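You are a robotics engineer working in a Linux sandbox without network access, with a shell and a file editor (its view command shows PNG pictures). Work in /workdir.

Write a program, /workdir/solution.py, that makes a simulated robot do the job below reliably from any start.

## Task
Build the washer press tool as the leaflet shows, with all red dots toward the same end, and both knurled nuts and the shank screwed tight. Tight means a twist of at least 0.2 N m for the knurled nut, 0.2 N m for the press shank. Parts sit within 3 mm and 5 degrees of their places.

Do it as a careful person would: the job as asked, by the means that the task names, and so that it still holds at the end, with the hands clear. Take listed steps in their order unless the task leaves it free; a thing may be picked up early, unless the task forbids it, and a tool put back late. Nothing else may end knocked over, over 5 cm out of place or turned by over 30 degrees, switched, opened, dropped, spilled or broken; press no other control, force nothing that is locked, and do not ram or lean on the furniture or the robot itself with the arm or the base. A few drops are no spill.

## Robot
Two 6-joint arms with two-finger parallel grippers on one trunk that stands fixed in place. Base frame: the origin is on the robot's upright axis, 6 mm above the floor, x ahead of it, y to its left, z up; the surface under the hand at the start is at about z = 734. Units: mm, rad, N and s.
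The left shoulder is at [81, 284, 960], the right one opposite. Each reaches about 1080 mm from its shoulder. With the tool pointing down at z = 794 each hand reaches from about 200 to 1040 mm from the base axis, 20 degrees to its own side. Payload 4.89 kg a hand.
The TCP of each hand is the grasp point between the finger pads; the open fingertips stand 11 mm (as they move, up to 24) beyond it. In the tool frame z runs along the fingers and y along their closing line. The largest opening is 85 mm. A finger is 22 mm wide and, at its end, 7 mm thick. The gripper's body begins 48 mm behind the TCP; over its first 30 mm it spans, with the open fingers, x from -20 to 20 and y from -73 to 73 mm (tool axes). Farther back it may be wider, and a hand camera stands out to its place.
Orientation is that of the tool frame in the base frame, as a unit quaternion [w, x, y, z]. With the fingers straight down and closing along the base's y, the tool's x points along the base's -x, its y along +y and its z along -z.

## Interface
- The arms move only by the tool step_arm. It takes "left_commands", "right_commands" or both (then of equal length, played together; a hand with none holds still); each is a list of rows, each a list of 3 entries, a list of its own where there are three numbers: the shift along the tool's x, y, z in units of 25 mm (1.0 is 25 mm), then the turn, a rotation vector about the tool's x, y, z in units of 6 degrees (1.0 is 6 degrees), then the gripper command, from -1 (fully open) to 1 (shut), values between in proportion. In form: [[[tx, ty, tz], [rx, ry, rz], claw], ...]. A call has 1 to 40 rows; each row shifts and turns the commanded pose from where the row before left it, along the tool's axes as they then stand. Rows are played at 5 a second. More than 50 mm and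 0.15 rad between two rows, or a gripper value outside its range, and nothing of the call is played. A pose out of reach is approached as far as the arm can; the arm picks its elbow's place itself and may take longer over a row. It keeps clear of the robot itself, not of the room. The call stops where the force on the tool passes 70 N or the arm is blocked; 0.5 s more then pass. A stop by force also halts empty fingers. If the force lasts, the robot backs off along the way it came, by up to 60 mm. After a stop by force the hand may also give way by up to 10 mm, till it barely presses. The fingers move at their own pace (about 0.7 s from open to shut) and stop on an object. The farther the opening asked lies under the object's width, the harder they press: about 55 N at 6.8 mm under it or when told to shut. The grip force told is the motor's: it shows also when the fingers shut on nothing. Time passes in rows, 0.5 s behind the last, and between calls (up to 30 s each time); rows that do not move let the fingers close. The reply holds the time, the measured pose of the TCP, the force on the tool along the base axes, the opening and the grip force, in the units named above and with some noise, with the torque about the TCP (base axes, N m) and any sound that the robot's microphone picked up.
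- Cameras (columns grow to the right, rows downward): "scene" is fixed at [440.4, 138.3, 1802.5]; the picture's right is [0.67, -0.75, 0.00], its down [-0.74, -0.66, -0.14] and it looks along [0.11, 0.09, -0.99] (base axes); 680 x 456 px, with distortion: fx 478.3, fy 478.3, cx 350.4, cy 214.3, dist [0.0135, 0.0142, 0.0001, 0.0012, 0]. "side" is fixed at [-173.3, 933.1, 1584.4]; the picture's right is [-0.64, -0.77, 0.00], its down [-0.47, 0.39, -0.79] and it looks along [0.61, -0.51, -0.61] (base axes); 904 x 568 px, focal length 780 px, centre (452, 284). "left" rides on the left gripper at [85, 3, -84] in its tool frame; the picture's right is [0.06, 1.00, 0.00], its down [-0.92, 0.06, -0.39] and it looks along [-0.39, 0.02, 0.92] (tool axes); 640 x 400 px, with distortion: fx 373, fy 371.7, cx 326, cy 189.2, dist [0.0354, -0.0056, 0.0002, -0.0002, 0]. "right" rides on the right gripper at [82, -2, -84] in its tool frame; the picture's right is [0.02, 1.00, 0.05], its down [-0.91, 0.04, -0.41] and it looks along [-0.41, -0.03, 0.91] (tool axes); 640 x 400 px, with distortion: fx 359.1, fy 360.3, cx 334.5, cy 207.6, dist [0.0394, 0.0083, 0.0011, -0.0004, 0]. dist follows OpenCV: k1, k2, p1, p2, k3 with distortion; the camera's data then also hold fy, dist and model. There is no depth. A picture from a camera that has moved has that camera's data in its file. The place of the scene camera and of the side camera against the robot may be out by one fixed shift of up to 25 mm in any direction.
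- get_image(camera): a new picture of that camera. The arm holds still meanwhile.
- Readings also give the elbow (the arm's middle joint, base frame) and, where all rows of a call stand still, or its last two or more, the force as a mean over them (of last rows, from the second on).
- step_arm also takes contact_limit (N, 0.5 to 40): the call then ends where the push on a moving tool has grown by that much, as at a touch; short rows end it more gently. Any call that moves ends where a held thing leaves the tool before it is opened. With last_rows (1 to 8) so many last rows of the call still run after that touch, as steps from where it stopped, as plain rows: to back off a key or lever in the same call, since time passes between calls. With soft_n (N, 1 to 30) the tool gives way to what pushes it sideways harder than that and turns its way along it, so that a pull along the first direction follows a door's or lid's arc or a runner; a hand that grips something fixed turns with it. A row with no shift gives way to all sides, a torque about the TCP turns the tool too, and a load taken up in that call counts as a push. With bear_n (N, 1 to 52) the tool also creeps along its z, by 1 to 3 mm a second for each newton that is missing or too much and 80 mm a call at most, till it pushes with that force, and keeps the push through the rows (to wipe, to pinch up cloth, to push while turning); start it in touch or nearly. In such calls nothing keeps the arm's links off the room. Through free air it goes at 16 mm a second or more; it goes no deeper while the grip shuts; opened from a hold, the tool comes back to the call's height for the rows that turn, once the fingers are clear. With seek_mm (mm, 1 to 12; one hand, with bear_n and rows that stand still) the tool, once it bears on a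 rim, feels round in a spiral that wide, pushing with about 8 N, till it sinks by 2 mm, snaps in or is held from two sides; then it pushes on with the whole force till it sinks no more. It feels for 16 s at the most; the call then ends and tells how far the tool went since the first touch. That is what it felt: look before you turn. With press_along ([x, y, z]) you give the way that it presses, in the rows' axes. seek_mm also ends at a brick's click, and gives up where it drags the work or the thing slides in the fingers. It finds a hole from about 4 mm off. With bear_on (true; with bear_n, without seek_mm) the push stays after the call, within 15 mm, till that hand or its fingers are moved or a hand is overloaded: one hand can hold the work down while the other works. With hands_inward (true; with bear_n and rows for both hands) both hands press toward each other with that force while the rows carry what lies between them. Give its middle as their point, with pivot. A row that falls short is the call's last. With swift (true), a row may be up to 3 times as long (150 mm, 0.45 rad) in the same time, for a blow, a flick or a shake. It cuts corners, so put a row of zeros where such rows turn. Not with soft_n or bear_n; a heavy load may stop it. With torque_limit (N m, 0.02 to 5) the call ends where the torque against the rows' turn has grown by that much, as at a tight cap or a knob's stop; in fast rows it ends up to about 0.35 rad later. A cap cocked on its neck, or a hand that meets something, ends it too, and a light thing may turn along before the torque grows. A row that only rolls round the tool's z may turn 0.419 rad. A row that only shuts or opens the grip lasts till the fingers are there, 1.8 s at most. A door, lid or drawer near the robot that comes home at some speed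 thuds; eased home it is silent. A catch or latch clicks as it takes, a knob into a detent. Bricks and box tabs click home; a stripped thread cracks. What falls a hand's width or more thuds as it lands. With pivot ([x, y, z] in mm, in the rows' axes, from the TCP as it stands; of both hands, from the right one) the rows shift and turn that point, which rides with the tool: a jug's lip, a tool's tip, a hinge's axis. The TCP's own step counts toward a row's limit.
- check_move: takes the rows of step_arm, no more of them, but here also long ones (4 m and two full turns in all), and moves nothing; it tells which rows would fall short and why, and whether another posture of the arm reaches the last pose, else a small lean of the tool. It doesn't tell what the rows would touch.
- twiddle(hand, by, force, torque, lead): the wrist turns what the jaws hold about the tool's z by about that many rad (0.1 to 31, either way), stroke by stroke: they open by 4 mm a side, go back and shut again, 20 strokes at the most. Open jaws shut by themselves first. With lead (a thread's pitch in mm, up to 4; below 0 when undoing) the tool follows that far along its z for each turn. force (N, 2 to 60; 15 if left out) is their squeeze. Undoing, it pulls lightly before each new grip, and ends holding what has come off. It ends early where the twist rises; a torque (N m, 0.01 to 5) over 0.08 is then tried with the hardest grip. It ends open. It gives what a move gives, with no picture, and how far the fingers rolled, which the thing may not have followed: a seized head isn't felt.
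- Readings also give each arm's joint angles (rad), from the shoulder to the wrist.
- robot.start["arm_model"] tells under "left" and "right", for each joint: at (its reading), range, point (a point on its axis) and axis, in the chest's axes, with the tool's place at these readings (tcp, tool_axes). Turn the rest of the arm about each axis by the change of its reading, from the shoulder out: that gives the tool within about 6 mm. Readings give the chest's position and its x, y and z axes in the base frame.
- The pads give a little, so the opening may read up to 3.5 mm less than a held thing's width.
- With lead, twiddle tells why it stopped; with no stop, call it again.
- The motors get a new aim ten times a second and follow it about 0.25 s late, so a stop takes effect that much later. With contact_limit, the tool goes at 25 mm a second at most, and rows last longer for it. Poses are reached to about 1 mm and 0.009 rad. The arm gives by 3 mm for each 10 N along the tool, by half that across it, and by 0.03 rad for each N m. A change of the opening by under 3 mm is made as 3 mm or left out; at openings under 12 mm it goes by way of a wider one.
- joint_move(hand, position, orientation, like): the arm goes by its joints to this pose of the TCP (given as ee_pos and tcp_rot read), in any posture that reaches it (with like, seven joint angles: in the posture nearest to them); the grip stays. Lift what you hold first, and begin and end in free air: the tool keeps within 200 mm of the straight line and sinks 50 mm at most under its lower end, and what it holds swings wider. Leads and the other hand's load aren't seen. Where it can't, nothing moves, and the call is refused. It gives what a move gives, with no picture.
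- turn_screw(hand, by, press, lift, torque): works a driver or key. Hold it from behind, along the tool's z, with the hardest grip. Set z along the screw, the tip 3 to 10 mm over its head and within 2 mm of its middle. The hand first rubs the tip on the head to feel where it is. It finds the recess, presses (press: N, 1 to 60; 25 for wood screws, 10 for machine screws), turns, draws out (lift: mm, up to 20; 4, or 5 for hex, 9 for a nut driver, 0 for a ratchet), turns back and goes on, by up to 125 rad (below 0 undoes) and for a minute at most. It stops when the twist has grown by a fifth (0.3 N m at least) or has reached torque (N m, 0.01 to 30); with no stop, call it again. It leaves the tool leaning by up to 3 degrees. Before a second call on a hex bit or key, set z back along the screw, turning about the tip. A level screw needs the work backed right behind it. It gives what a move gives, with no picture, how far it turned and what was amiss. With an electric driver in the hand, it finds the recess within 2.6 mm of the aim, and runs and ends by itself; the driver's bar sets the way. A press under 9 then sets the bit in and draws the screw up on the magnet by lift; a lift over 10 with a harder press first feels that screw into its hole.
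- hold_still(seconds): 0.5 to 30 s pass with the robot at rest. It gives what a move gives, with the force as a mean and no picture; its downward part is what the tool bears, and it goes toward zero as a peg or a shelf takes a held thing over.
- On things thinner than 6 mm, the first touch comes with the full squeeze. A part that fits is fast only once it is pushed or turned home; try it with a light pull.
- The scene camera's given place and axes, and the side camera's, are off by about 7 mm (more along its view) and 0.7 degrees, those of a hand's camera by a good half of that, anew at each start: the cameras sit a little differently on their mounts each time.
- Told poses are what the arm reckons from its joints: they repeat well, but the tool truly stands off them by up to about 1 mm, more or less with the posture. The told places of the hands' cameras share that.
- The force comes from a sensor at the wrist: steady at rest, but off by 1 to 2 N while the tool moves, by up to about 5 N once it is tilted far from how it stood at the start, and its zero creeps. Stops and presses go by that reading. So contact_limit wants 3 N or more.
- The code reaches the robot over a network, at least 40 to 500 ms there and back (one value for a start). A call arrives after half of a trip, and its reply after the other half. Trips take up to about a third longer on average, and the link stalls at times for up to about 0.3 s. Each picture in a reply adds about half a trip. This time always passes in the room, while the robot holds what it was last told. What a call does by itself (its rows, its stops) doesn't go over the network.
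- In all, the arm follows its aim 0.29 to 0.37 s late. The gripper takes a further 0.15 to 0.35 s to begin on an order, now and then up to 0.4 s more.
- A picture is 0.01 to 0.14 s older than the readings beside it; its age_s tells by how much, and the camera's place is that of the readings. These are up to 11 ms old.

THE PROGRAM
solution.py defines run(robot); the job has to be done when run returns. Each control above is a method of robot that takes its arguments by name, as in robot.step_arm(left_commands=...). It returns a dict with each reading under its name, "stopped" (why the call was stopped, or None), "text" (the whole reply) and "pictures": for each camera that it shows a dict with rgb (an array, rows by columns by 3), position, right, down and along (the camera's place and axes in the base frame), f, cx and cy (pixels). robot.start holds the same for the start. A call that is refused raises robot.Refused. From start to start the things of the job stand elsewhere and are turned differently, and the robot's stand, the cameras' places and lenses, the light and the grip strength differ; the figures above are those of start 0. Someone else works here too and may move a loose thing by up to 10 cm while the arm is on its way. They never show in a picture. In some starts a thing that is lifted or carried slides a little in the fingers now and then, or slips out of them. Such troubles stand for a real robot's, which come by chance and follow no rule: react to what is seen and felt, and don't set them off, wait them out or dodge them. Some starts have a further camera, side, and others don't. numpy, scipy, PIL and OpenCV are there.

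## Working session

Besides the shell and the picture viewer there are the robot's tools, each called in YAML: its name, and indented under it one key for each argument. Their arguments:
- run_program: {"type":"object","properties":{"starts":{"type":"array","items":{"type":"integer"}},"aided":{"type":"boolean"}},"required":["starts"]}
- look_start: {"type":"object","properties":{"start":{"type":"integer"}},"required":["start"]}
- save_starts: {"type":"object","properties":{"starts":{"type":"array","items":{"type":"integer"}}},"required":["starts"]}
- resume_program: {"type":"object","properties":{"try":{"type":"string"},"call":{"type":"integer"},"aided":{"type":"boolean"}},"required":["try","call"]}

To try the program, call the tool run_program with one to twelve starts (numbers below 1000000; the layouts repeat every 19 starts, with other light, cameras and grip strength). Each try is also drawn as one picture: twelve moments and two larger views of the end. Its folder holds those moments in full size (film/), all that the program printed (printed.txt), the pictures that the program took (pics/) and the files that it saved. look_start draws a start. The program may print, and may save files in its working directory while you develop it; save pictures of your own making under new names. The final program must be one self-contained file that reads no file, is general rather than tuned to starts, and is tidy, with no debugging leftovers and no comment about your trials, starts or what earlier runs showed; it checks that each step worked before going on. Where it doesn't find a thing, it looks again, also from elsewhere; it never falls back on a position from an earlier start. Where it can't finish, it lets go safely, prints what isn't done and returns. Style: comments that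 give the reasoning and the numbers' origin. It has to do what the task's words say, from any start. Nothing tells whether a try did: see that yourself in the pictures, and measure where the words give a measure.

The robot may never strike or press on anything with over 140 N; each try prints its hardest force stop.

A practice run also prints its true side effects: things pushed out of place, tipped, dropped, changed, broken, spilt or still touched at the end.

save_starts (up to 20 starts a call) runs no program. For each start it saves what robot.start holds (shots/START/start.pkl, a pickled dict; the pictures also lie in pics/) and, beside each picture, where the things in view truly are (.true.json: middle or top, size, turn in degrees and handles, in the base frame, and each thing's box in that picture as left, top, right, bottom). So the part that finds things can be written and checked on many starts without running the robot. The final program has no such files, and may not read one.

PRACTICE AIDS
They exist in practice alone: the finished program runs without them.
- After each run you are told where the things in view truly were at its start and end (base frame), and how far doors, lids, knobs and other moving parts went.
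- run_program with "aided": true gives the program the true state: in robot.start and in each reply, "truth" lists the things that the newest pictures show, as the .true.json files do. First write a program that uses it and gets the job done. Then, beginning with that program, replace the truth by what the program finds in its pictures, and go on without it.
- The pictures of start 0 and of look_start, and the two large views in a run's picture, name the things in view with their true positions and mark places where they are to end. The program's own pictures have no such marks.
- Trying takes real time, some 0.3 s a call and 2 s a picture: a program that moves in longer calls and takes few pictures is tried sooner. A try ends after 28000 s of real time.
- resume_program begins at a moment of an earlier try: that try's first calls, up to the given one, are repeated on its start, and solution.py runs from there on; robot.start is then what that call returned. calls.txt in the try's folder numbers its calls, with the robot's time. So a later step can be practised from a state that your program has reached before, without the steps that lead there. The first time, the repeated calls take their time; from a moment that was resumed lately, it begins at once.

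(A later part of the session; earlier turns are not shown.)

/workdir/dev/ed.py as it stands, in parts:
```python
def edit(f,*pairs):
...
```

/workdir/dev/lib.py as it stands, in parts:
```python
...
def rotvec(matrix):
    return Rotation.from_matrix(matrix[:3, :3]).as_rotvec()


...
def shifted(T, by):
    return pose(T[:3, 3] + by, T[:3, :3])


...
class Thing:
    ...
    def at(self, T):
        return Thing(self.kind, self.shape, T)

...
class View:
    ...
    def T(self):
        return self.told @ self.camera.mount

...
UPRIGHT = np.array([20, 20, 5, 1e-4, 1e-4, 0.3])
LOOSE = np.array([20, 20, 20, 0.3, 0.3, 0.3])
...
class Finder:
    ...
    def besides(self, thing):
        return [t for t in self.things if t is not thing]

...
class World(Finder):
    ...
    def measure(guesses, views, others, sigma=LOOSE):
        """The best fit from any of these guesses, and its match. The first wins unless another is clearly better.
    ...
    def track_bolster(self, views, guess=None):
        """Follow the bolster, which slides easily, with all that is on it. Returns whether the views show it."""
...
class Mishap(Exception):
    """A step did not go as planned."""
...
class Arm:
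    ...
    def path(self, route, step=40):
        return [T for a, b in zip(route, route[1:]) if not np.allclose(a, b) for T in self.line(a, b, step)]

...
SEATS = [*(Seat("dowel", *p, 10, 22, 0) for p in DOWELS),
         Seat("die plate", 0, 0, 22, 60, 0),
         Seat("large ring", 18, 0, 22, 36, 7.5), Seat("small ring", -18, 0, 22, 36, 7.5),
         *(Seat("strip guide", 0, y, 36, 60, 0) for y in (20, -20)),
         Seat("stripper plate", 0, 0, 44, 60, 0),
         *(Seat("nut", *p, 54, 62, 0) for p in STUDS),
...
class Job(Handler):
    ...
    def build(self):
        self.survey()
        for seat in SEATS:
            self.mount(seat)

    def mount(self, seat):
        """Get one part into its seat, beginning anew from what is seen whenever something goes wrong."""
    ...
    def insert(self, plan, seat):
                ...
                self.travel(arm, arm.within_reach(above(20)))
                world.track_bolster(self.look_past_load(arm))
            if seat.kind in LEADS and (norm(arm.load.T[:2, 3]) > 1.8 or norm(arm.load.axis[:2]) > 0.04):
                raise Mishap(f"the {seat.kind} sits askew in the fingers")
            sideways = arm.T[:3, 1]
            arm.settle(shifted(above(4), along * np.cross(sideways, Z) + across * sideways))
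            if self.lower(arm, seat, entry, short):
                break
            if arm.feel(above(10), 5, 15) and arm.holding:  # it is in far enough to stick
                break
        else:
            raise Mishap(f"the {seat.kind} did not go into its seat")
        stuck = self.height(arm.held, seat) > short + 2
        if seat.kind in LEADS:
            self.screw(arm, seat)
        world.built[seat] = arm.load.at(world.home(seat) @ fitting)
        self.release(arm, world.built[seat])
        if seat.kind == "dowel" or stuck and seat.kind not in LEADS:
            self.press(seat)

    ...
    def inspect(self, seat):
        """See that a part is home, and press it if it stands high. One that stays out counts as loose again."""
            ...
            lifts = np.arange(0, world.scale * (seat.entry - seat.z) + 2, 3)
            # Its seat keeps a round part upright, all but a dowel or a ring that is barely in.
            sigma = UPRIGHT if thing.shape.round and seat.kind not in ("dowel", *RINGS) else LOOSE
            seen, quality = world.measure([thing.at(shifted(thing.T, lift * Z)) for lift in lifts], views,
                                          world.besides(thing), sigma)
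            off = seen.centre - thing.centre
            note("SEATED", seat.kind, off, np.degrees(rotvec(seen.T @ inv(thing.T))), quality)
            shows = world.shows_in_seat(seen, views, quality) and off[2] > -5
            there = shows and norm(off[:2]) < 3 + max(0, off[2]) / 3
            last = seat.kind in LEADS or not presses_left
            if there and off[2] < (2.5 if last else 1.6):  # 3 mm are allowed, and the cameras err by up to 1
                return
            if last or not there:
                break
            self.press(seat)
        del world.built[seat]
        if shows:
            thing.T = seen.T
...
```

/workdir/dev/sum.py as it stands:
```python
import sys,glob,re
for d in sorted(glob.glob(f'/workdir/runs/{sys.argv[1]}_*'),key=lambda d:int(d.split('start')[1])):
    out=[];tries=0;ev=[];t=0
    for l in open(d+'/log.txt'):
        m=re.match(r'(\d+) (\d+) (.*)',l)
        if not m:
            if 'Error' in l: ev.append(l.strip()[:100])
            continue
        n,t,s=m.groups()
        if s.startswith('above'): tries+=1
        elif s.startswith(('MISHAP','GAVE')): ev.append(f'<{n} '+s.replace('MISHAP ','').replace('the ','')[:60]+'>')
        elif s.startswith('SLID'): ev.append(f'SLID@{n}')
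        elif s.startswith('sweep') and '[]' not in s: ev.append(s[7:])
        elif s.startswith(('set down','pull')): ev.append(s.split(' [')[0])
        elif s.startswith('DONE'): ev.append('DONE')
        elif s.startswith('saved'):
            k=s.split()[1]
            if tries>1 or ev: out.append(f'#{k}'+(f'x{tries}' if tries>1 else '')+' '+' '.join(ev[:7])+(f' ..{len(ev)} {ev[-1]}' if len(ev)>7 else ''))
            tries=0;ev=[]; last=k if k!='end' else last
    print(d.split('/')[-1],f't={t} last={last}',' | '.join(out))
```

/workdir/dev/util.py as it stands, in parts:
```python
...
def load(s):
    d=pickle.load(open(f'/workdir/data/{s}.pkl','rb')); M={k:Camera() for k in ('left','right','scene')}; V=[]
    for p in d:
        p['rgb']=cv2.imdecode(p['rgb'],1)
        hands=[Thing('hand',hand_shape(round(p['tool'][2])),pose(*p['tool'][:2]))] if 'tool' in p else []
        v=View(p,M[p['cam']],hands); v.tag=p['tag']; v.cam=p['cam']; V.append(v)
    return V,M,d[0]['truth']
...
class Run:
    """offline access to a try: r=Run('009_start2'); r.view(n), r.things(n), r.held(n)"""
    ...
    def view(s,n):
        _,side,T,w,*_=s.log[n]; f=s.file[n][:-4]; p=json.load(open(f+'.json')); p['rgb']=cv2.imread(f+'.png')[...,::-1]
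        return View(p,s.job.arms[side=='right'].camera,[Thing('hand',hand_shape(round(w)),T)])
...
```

```bash
cd /workdir && sed -n '/saved 13/,/saved 14/p' runs/033_start123/log.txt | cut -c1-170 | grep -v "  #" | head -120; sed -n '/saved 13/,/saved 14/p' runs/033_start123/log.txt | cut -c1-170 | grep -v "  #" | tail -32
```

```text
530 1447 saved 13 cpu 91.04 wall min 97.91
534 1456 measure punch plate [-0.17 -0.77 -0.99] [0.72]
534 1456 take punch plate right cost 13.08 at [891.46 138.13 774.72] tilt 16.31 lean 26.47
539 1462 last look [ 0.13  0.03 -0.23] 0.69
541 1466 gripped 0.02 [ 0.5 -3.1  2.3]
542 1466 load [20.97 -0.42 43.56] [-0.64  0.16  0.26] 0.66
545 1476 load now [0.41 0.67 0.72] -0.43 0.27
545 1476 load far [0.4  0.7  0.71] -0.43 0.27
545 1476 load far [ 1.56  0.89 -2.09] -8.48 0.54
545 1476 SLID
547 1479 load now [0.77 0.42 1.13] -0.29 0.28
547 1479 load far [0.72 0.73 1.12] -0.37 0.29
547 1479 load far [ 1.58  0.78 -1.51] -8.22 0.58
547 1479 SLID
549 1482 load now [0.63 0.71 0.96] -0.31 0.28
549 1482 load far [0.61 0.75 0.96] -0.34 0.28
549 1482 load far [ 1.87  0.92 -2.03] -8.4 0.53
549 1482 SLID
550 1485 bolster [-0.28 -0.07  0.04] -0.12 0.73
551 1486 above [ 0.11 -0.29 34.65] entry 30.01 [ 1.3  1.3 -6.5]
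552 1489 touch [ 0.49 -0.58 28.65]
553 1491 pushed [ 1.04 -0.63 28.36] [ 0.12 -0.43] [-1.2  1.  11.9]
554 1497 wiggled [ 1.17 -1.29 27.68] [ 0.37 -0.48] [-3.   0.5 11.7]
556 1500 end [ 2.03 -1.69 28.17] [0.1 0.3 1.6]
558 1502 load now [0.23 0.36 0.43] -0.0 0.39
558 1502 load far [0.25 0.28 0.46] -0.04 0.4
558 1502 load far [ 4.54  0.3  -5.18] 0.45 0.41
560 1504 load now [0.27 0.07 0.45] 0.07 0.38
560 1504 load far [0.28 0.05 0.5 ] 0.01 0.39
560 1504 load far [ 4.59  0.22 -5.17] -0.21 0.43
562 1507 load now [0.26 0.23 0.54] -0.11 0.41
562 1507 load far [0.27 0.2  0.57] -0.14 0.42
562 1507 load far [ 4.43  0.23 -4.93] 0.25 0.43
563 1510 bolster [-0.02  0.   -0.25] 0.04 0.76
565 1513 above [ 0.24 -0.09 33.72] entry 30.01 [ 1.6  2.2 -6.1]
566 1515 touch [ 0.57 -0.36 31.02]
567 1518 pushed [ 0.51 -0.36 30.98] [ 0.29 -0.27] [ 0.3 -0.1 13.8]
568 1524 wiggled [ 0.21 -0.25 30.78] [ 0.29 -0.27] [-0.8  0.   9.4]
570 1526 end [ 0.41 -0.4  30.86] [ 0.1  0.  -0.5]
572 1528 load now [0.04 0.18 0.01] 0.1 0.28
572 1528 load far [0.05 0.14 0.02] 0.12 0.28
572 1528 load far [ 0.44  0.46 -0.08] 2.18 0.39
574 1531 load now [ 0.    0.25 -0.07] 0.17 0.3
574 1531 load far [ 0.02  0.21 -0.05] 0.18 0.3
574 1531 load far [ 5.04  0.46 -6.41] 2.53 0.46
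574 1531 SLID
576 1534 load now [0.3  0.02 0.28] 0.25 0.3
576 1534 load far [ 0.31 -0.01  0.29] 0.26 0.3
576 1534 load far [ 1.17  0.51 -0.23] 2.24 0.41
577 1537 bolster [ 0.07 -0.07  0.32] -0.05 0.74
578 1538 above [-0.15 -1.04 33.81] entry 30.01 [ 1.8  1.9 -6.3]
579 1541 touch [ 0.13 -1.66 30.72]
580 1543 pushed [ 0.33 -1.4  30.71] [ 0.36 -0.23] [-0.3  0.6 13.6]
581 1549 wiggled [ 0.13 -1.35 30.69] [ 0.25 -0.21] [-1.2  0.1 11.2]
583 1552 end [ 0.68 -1.5  30.67] [0.  0.5 2.7]
585 1553 load now [ 0.07  0.12 -0.04] 0.29 0.24
585 1553 load far [ 0.    0.21 -0.13] 0.32 0.29
585 1553 load far [0.23 0.29 0.16] 2.81 0.35
587 1556 load now [ 0.39 -0.34  0.29] 0.45 0.26
587 1556 load far [ 0.19 -0.59  0.12] 0.3 0.28
587 1556 load far [ 5.39 -0.08 -6.29] 2.56 0.44
587 1556 SLID
589 1559 load now [ 0.44 -0.17  0.38] 0.4 0.26
589 1559 load far [ 0.39 -0.25  0.38] 0.27 0.27
589 1559 load far [ 4.87  0.12 -5.54] 2.59 0.42
589 1559 SLID
590 1562 bolster [-0.01 -0.03 -0.04] 0.06 0.74
593 1566 above [-1.16  0.54 33.8 ] entry 30.01 [ 2.   1.9 -6.3]
594 1567 touch [-0.79  1.03 32.2 ]
595 1570 pushed [-1.07  1.   32.11] [ 0.2  -0.22] [-1.1 -0.1 12.8]
596 1576 wiggled [-0.91  1.08 32.12] [ 0.3  -0.28] [-0.5  0.8 13. ]
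598 1578 end [-0.82  0.66 32.5 ] [-0.1  0.   0.4]
600 1580 load now [ 0.11  0.19 -0.04] 0.4 0.23
600 1580 load far [0.99 0.07 1.17] -0.03 0.24
600 1580 load far [-3.1   0.41 -3.  ] 11.44 0.29
602 1582 load now [0.25 0.45 0.14] 0.37 0.23
602 1582 load far [0.99 0.27 1.2 ] -0.06 0.25
602 1582 load far [ 5.21  0.41 -5.17] 0.74 0.3
604 1586 load now [0.23 0.15 0.09] 0.44 0.23
604 1586 load far [-1.25 -0.31 -1.53] 0.17 0.26
604 1586 load far [ 5.96  0.35 -6.62] 7.26 0.4
604 1586 SLID
605 1588 bolster [-0.01 -0.04  0.18] -0.04 0.7
608 1592 above [ 1.26  0.11 34.01] entry 30.01 [ 2.1  2.2 -6. ]
609 1594 touch [ 1.03  0.28 31.72]
610 1596 pushed [ 0.88 -0.01 31.63] [ 0.14 -0.11] [-0.6  0.1 12.8]
611 1602 wiggled [ 0.67 -0.07 31.54] [ 0.23 -0.19] [-1.2  0.2 10.5]
612 1604 end [ 0.77 -0.05 31.52] [-0.4  0.3  2.8]
614 1605 load now [0.15 0.15 0.05] 0.26 0.23
614 1605 load far [-7.02  0.13 -6.93] -0.49 0.24
614 1605 load far [ 2.23  0.15 -1.  ] 9.01 0.45
614 1605 SLID
616 1608 load now [-0.17  0.48 -0.2 ] 0.09 0.23
616 1608 load far [-6.97 -0.32 -6.91] -0.34 0.25
616 1608 load far [ 2.4   0.51 -1.51] 9.06 0.44
616 1608 SLID
618 1611 load now [ 0.08  0.08 -0.04] 0.3 0.22
618 1611 load far [-1.93 -0.63 -1.97] 0.14 0.24
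618 1611 load far [ 6.35  0.21 -7.49] 9.41 0.43
618 1611 SLID
619 1614 bolster [ 0.23  0.26 -0.13] 0.04 0.68
622 1618 above [-0.88 -0.94 34.13] entry 30.01 [ 2.2  2.2 -6. ]
623 1619 touch [-1.05 -0.34 31.84]
624 1622 pushed [-0.73 -0.68 31.69] [ 0.41 -0.18] [ 0.4  0.9 13.6]
625 1628 wiggled [-1.08 -0.8  31.69] [ 0.41 -0.18] [-0.2  0.7 13. ]
627 1630 end [-1.25 -0.87 32.07] [-0.1  0.  -0.3]
629 1632 load now [0.6  0.13 0.64] -0.22 0.25
629 1632 load far [0.79 0.23 0.71] 0.06 0.26
629 1632 load far [-0.98  0.62 -2.04] 17.33 0.58
629 1632 SLID
631 1635 load now [0.88 0.12 0.76] 0.17 0.26
631 1635 load far [0.88 0.13 0.77] 0.13 0.26
631 1635 load far [-0.83  0.59 -2.06] 17.35 0.58
631 1635 SLID
633 1638 load now [ 0.53 -0.05  0.53] -0.1 0.24
633 1638 load far [-6.34  0.1  -5.87] -0.06 0.28
633 1638 load far [-1.04  0.32 -2.16] 17.3 0.58
633 1638 SLID
634 1640 bolster [-0.16 -0.1   0.15] -0.0 0.66
637 1645 above [ 2.09 -2.36 34.29] entry 30.01 [ 2.5  3.1 -4. ]
643 1656 SLID
646 1661 load now [ 0.25 -0.    0.15] 0.09 0.25
646 1661 load far [5.25 0.12 3.6 ] 0.21 0.26
646 1661 load far [-1.63  0.6   6.19] 19.33 0.68
646 1661 SLID
648 1664 load now [ 0.06 -0.33  0.03] 0.04 0.23
648 1664 load far [ 7.11 -0.05  5.02] -0.03 0.27
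648 1664 load far [ 4.74  0.15 -1.02] 19.91 0.68
648 1664 SLID
650 1667 MISHAP the right hand did not arrive: None
654 1682 load now [0.16 0.36 0.11] 0.0 0.17
654 1682 load far [5.66 0.24 3.81] 0.44 0.23
654 1682 load far [ 4.15  0.34 11.22] -2.73 0.27
657 1689 set down punch plate [ 545.33 -253.54  772.2 ] [-0.87 -0.75 -5.76]
664 1701 measure punch plate [ 1.6  -1.13 -4.38] [0.16]
664 1701 MISHAP the punch plate is no longer where it was
676 1719 bolster [ 0.18  0.04 -0.5 ] 0.06 0.8
676 1719 found punch plate [ 547.4  -254.25  766.36] [-0.01  0.01  1.  ] 0.44
676 1719 searched near [ 545.33 -253.54  772.2 ] missing []
680 1726 measure punch plate [ 0.16 -0.05 -0.12] [0.78]
680 1726 take punch plate right cost 0.38 at [ 547.56 -254.3   766.24] tilt 0.0 lean 0.0
685 1733 last look [-0.19 -0.28 -0.06] 0.73
687 1737 gripped -0.09 [-1.  -0.7  1.6]
688 1737 load [-0.67  0.16 24.05] [-0.24  0.25 -0.  ] 0.71
691 1746 load now [-0.04 -0.03 -0.36] 0.2 0.67
691 1746 bolster [-0.09 -0.02  0.55] -0.04 0.69
693 1748 above [ 0.05 -0.13 33.41] entry 30.01 [ 0.2 -0.7 -6.1]
695 1754 end [ 0.2   0.47 -0.39] [0.2 0.3 3.7]
702 1766 bolster [-0.14  0.1  -0.12] 0.04 0.75
702 1766 measure punch plate [ 0.15 -0.71 -0.19] [0.72 0.72 0.72 0.72 0.28 0.28 0.18 0.16 0.14]
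702 1766 SEATED punch plate [ 0.15 -0.71 -0.19] [ 0.01 -0.01  0.2 ] 0.72
702 1766 saved 14 cpu 128.29 wall min 112.33
```

```bash
cd /workdir/dev && for r in 018 021 023 030 031 032 033; do python3 sum.py $r; done | grep -o -E "#[0-9]+x[0-9]+" | sort | uniq -c | sort -k2 -V | tr '\n' ' '; cat > t23.py <<'E'
from util import *
import lib
lib.note=lambda *a:0
for d in sorted(sum([glob.glob('/workdir/runs/%s_*'%a) for a in sys.argv[1:]],[])):
    name=os.path.basename(d)
    if not os.path.exists(d+'/state_18.pkl'): continue
    r=Run(name,18); W=r.W; ns=sorted(r.log); out=[]
    for sel in (ns[-3:-2],ns[-2:]):
        V=[r.view(j) for j in sel]; W.track_bolster(V)
        for k in (17,14):
            t=W.built[SEATS[k]]; seen,q=W.measure([t],V,W.besides(t),UPRIGHT); out.append('%5.1f (%.2f)'%(np.degrees(rotvec(seen.T@inv(t.T)))[2],q))
    print(name,'before: back,punch',*out[:2],' after',*out[2:],flush=True)
E
(OMP_NUM_THREADS=1 timeout 500 python3 t23.py 018 021 023 > o1 2>&1 &  OMP_NUM_THREADS=1 timeout 500 python3 t23.py 030 033 > o2 2>&1; wait); echo; cat o1 o2
```

```text
      1 #0x2       1 #0x4       2 #1x2       1 #2x3       1 #5x6       1 #5x8       1 #6x5       2 #14x2       1 #14x8       1 #15x3       1 #15x9       1 #17x2       1 #17x3       1 #17x4 
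018_start38 before: back,punch   0.0 (0.58)  -0.1 (0.64)  after   0.2 (0.62)   0.1 (0.70)
018_start39 before: back,punch   0.2 (0.75)   0.1 (0.75)  after  -1.4 (0.75)  -1.5 (0.77)
018_start42 before: back,punch  -0.1 (0.66)   0.1 (0.75)  after  -1.4 (0.67)  -1.4 (0.73)
018_start43 before: back,punch  -0.1 (0.65)   0.3 (0.73)  after  -0.5 (0.68)  -0.8 (0.74)
018_start45 before: back,punch  -0.1 (0.68)   0.1 (0.71)  after  -1.4 (0.73)  -1.4 (0.72)
018_start46 before: back,punch  -0.3 (0.71)  -0.1 (0.73)  after  -1.8 (0.75)  -1.5 (0.74)
018_start51 before: back,punch  -0.1 (0.63)  -0.0 (0.61)  after  -0.8 (0.60)  -0.7 (0.64)
018_start53 before: back,punch   0.2 (0.74)  -0.1 (0.74)  after  -2.1 (0.70)  -1.2 (0.76)
018_start55 before: back,punch   0.3 (0.78)  -0.0 (0.74)  after  -3.3 (0.83)  -1.4 (0.76)
021_start44 before: back,punch   0.2 (0.65)   0.0 (0.68)  after   0.4 (0.68)   0.0 (0.73)
021_start49 before: back,punch  -0.3 (0.69)  -0.1 (0.68)  after  -0.5 (0.75)  -0.5 (0.67)
021_start50 before: back,punch   0.6 (0.65)   0.5 (0.76)  after  -0.6 (0.73)  -0.7 (0.78)
021_start57 before: back,punch   0.1 (0.68)  -0.0 (0.72)  after   0.4 (0.72)   0.2 (0.77)
021_start59 before: back,punch  -0.0 (0.59)  -0.1 (0.71)  after  -0.2 (0.76)  -0.5 (0.78)
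021_start66 before: back,punch  -0.1 (0.65)  -0.2 (0.61)  after  -0.2 (0.65)   0.6 (0.71)
021_start67 before: back,punch   0.3 (0.71)   0.2 (0.65)  after   0.2 (0.73)   0.3 (0.72)
021_start71 before: back,punch  -0.1 (0.61)   0.0 (0.68)  after  -0.6 (0.58)  -0.7 (0.71)
021_start73 before: back,punch   0.2 (0.69)   0.0 (0.71)  after   0.9 (0.65)   0.5 (0.72)
021_start75 before: back,punch   0.2 (0.57)   0.2 (0.73)  after   0.7 (0.71)   0.6 (0.77)
023_start76 before: back,punch  -0.2 (0.66)   0.3 (0.63)  after  -0.1 (0.62)   0.4 (0.66)
023_start77 before: back,punch   0.3 (0.66)  -0.0 (0.75)  after   1.1 (0.69)   0.7 (0.79)
023_start78 before: back,punch   0.2 (0.61)  -0.1 (0.72)  after  -0.3 (0.60)  -0.5 (0.75)
023_start79 before: back,punch   0.2 (0.73)  -0.0 (0.76)  after   1.3 (0.61)   0.8 (0.75)
023_start81 before: back,punch  -0.0 (0.67)   0.1 (0.73)  after   1.4 (0.75)   1.4 (0.75)
023_start83 before: back,punch  -0.0 (0.76)  -0.2 (0.72)  after   0.3 (0.64)   0.2 (0.71)
023_start85 before: back,punch  -0.4 (0.70)  -0.0 (0.71)  after   0.1 (0.71)   0.2 (0.74)
023_start86 before: back,punch  -0.3 (0.75)   0.1 (0.65)  after  -2.8 (0.74)  -0.6 (0.73)
023_start89 before: back,punch  -0.0 (0.65)   0.1 (0.71)  after   0.9 (0.70)   0.8 (0.77)
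023_start92 before: back,punch   0.2 (0.73)   0.1 (0.74)  after  -1.4 (0.76)  -1.4 (0.77)
023_start94 before: back,punch  -0.1 (0.59)   0.1 (0.73)  after  -0.8 (0.75)  -0.7 (0.80)
030_start101 before: back,punch  -0.0 (0.58)   0.0 (0.71)  after  -2.2 (0.60)   0.7 (0.71)
030_start103 before: back,punch   0.3 (0.61)  -0.2 (0.69)  after  -1.2 (0.66)  -1.2 (0.68)
030_start106 before: back,punch   0.3 (0.71)  -0.0 (0.73)  after   1.2 (0.74)  -1.4 (0.76)
030_start107 before: back,punch   0.0 (0.65)   0.0 (0.72)  after   1.1 (0.71)   1.1 (0.76)
030_start109 before: back,punch   0.3 (0.67)   0.2 (0.71)  after   1.1 (0.65)   1.1 (0.74)
030_start110 before: back,punch   0.3 (0.73)  -0.2 (0.76)  after   0.6 (0.75)   0.6 (0.77)
030_start111 before: back,punch   0.1 (0.73)  -0.1 (0.75)  after   0.1 (0.74)   0.2 (0.74)
030_start112 before: back,punch   0.1 (0.73)   0.0 (0.72)  after  -0.9 (0.57)  -1.0 (0.70)
030_start96 before: back,punch  -0.4 (0.61)  -0.1 (0.73)  after   0.7 (0.65)   1.0 (0.77)
030_start98 before: back,punch   0.2 (0.74)   0.0 (0.73)  after   0.2 (0.60)  -0.1 (0.75)
030_start99 before: back,punch   0.0 (0.54)   0.2 (0.67)  after   0.4 (0.58)   0.3 (0.73)
033_start113 before: back,punch  -0.1 (0.65)   0.1 (0.75)  after   1.2 (0.72)   1.3 (0.81)
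033_start114 before: back,punch  -0.1 (0.72)   0.0 (0.64)  after   0.1 (0.72)   0.1 (0.74)
033_start115 before: back,punch  -0.1 (0.70)  -0.2 (0.73)  after  -1.0 (0.67)  -0.4 (0.77)
033_start116 before: back,punch   0.2 (0.58)   0.3 (0.70)  after   0.7 (0.64)   0.8 (0.73)
033_start117 before: back,punch  -0.1 (0.72)   0.1 (0.72)  after   1.3 (0.69)   1.4 (0.71)
033_start118 before: back,punch   0.0 (0.64)   0.1 (0.73)  after  -0.3 (0.71)  -0.3 (0.77)
033_start119 before: back,punch  -0.0 (0.69)  -0.2 (0.71)  after   1.1 (0.57)   0.6 (0.68)
033_start120 before: back,punch  -0.0 (0.69)  -0.2 (0.72)  after   0.9 (0.65)   0.8 (0.74)
033_start121 before: back,punch  -0.3 (0.70)   0.0 (0.73)  after   0.7 (0.57)   1.2 (0.75)
033_start122 before: back,punch   0.2 (0.67)  -0.0 (0.69)  after   3.5 (0.64)   0.8 (0.71)
033_start123 before: back,punch  -0.1 (0.64)  -0.1 (0.60)  after   0.1 (0.71)   0.3 (0.75)
033_start124 before: back,punch  -0.2 (0.71)  -0.1 (0.72)  after   0.1 (0.61)   0.2 (0.70)
```

```bash
cd /workdir/dev && cat > e.py <<'E'
from ed import edit
edit('src/80_job.py',
'''        for seat in SEATS:
            self.mount(seat)
''','''        for seat in SEATS:
            self.mount(seat)
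        self.inspect(SEATS[-2])  # nothing but friction keeps the backing plate from turning with the shank
''',
'''  # it is in far enough to stick
                break
''','''  # it is in far enough to stick
                break
            if not arm.load.shape.round and norm(rotvec(arm.load.T @ inv(arm.first_hold))) > 0.07:
                raise Mishap(f"the {seat.kind} swings in the fingers")
''',
'''            there = shows and norm(off[:2]) < 3 + max(0, off[2]) / 3
''','''            square = thing.shape.round or abs(rotvec(seen.T @ inv(thing.T))[2]) < np.radians(5)
            there = shows and square and norm(off[:2]) < 3 + max(0, off[2]) / 3
''')
E
python3 e.py && ./build.sh final && python3 lint.py; awk 'length>120' final.py; head -30 final.py; wc final.py; grep -n -i -E "note\(|pickle|open\(|truth|trial |debug|TODO|start [0-9]|earlier run" final.py; cat > t.py <<'E'
from util import *
import lib
lib.note=lambda *a:0
for d in sorted(glob.glob('/workdir/runs/03[03]_*')):
    name=os.path.basename(d)
    if not os.path.exists(d+'/state_18.pkl'): continue
    r=Run(name,18); W=r.W; V=[r.view(j) for j in sorted(r.log)[-2:]]; seat=SEATS[-2]; t=W.built[seat]
    seen,q=W.measure([t.at(shifted(t.T,l*Z)) for l in np.arange(0,W.scale*24+2,3)],V,W.besides(t),LOOSE); print(name[-3:],seen.centre-t.centre,'%.1f %.2f'%(np.degrees(rotvec(seen.T@inv(t.T)))[2],q),end=' | ')
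E
OMP_NUM_THREADS=1 timeout 300 python3 t.py
```

```text
unused run
undefined set()
"""Build the washer press tool on its bolster, in the order of the leaflet.

The hand cameras are calibrated on the bolster and then look over the bench. Parts are found and
measured by fitting their outlines to the edges in the pictures. Each is measured again before it
is gripped, in the fingers together with the bolster, and in its seat; it is lowered by feel. The
nuts and the shank are screwed tight while the other hand holds the bolster down. Whatever goes
wrong raises a Mishap, and the step begins anew from what is then seen.
"""

import re
from collections import namedtuple
from contextlib import contextmanager, suppress
from functools import cached_property, lru_cache, partial
from itertools import product

import cv2
import numpy as np
from numpy.linalg import inv, norm
from scipy.spatial.transform import Rotation

# ---------------------------------------------------------------------------
# Geometry. Poses are 4 x 4 matrices in the base frame; units are mm, rad and N.
# ---------------------------------------------------------------------------

X, Y, Z = np.eye(3)
DOWN = np.diag([-1.0, 1.0, -1.0])  # the tool's axes with the fingers straight down


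def rot(vector):
    return cv2.Rodrigues(np.array(vector, float))[0]
  2243  15186 117065 final.py
101 [ 0.06 -0.69 -0.98] -2.2 0.60 | 103 [-0.05 -0.15 -0.73] -1.2 0.66 | 106 [ 0.15  0.27 -0.55] 1.2 0.74 | 107 [-0.33  0.37 -0.43] 1.0 0.71 | 109 [-0.16  0.48  0.62] 1.5 0.66 | 110 [-0.22 -0.12 -0.58] 0.6 0.75 | 111 [ 0.16 -0.69 -0.51] 0.1 0.74 | 112 [-0.47 -0.07 -0.2 ] -0.9 0.57 | t96 [-0.09 -0.34 -0.89] 0.7 0.65 | t98 [-0.82  0.09  0.4 ] 0.2 0.59 | t99 [-0.19  0.58 -1.22] 0.4 0.58 | 113 [ 0.47 -0.55  0.13] 1.2 0.72 | 114 [ 0.62 -0.38 -0.48] 0.1 0.72 | 115 [ 0.71  0.42 -0.8 ] -1.0 0.67 | 116 [-0.5  -0.48 -0.18] 0.7 0.64 | 117 [-0.   -0.29 -1.06] 1.3 0.69 | 118 [ 0.61  0.08 -0.27] -0.3 0.71 | 119 [ 0.44 -1.25 -0.17] 1.1 0.57 | 120 [ 0.2  -0.37 -0.52] 0.9 0.65 | 121 [ 0.05 -0.11 -0.74] 0.7 0.57 | 122 [ 0.04  0.75 -0.69] 3.5 0.64 | 123 [-0.64  0.37 -0.32] 0.2 0.71 | 124 [-0.74  0.2  -0.33] 0.1 0.61 | 
```

```bash
cd /workdir && ls && cmp dev/final.py solution.py && echo same && wc -l solution.py
```

```text
__pycache__
data
dev
pics
runs
shots
solution.py
src
start0
same
2243 solution.py
```

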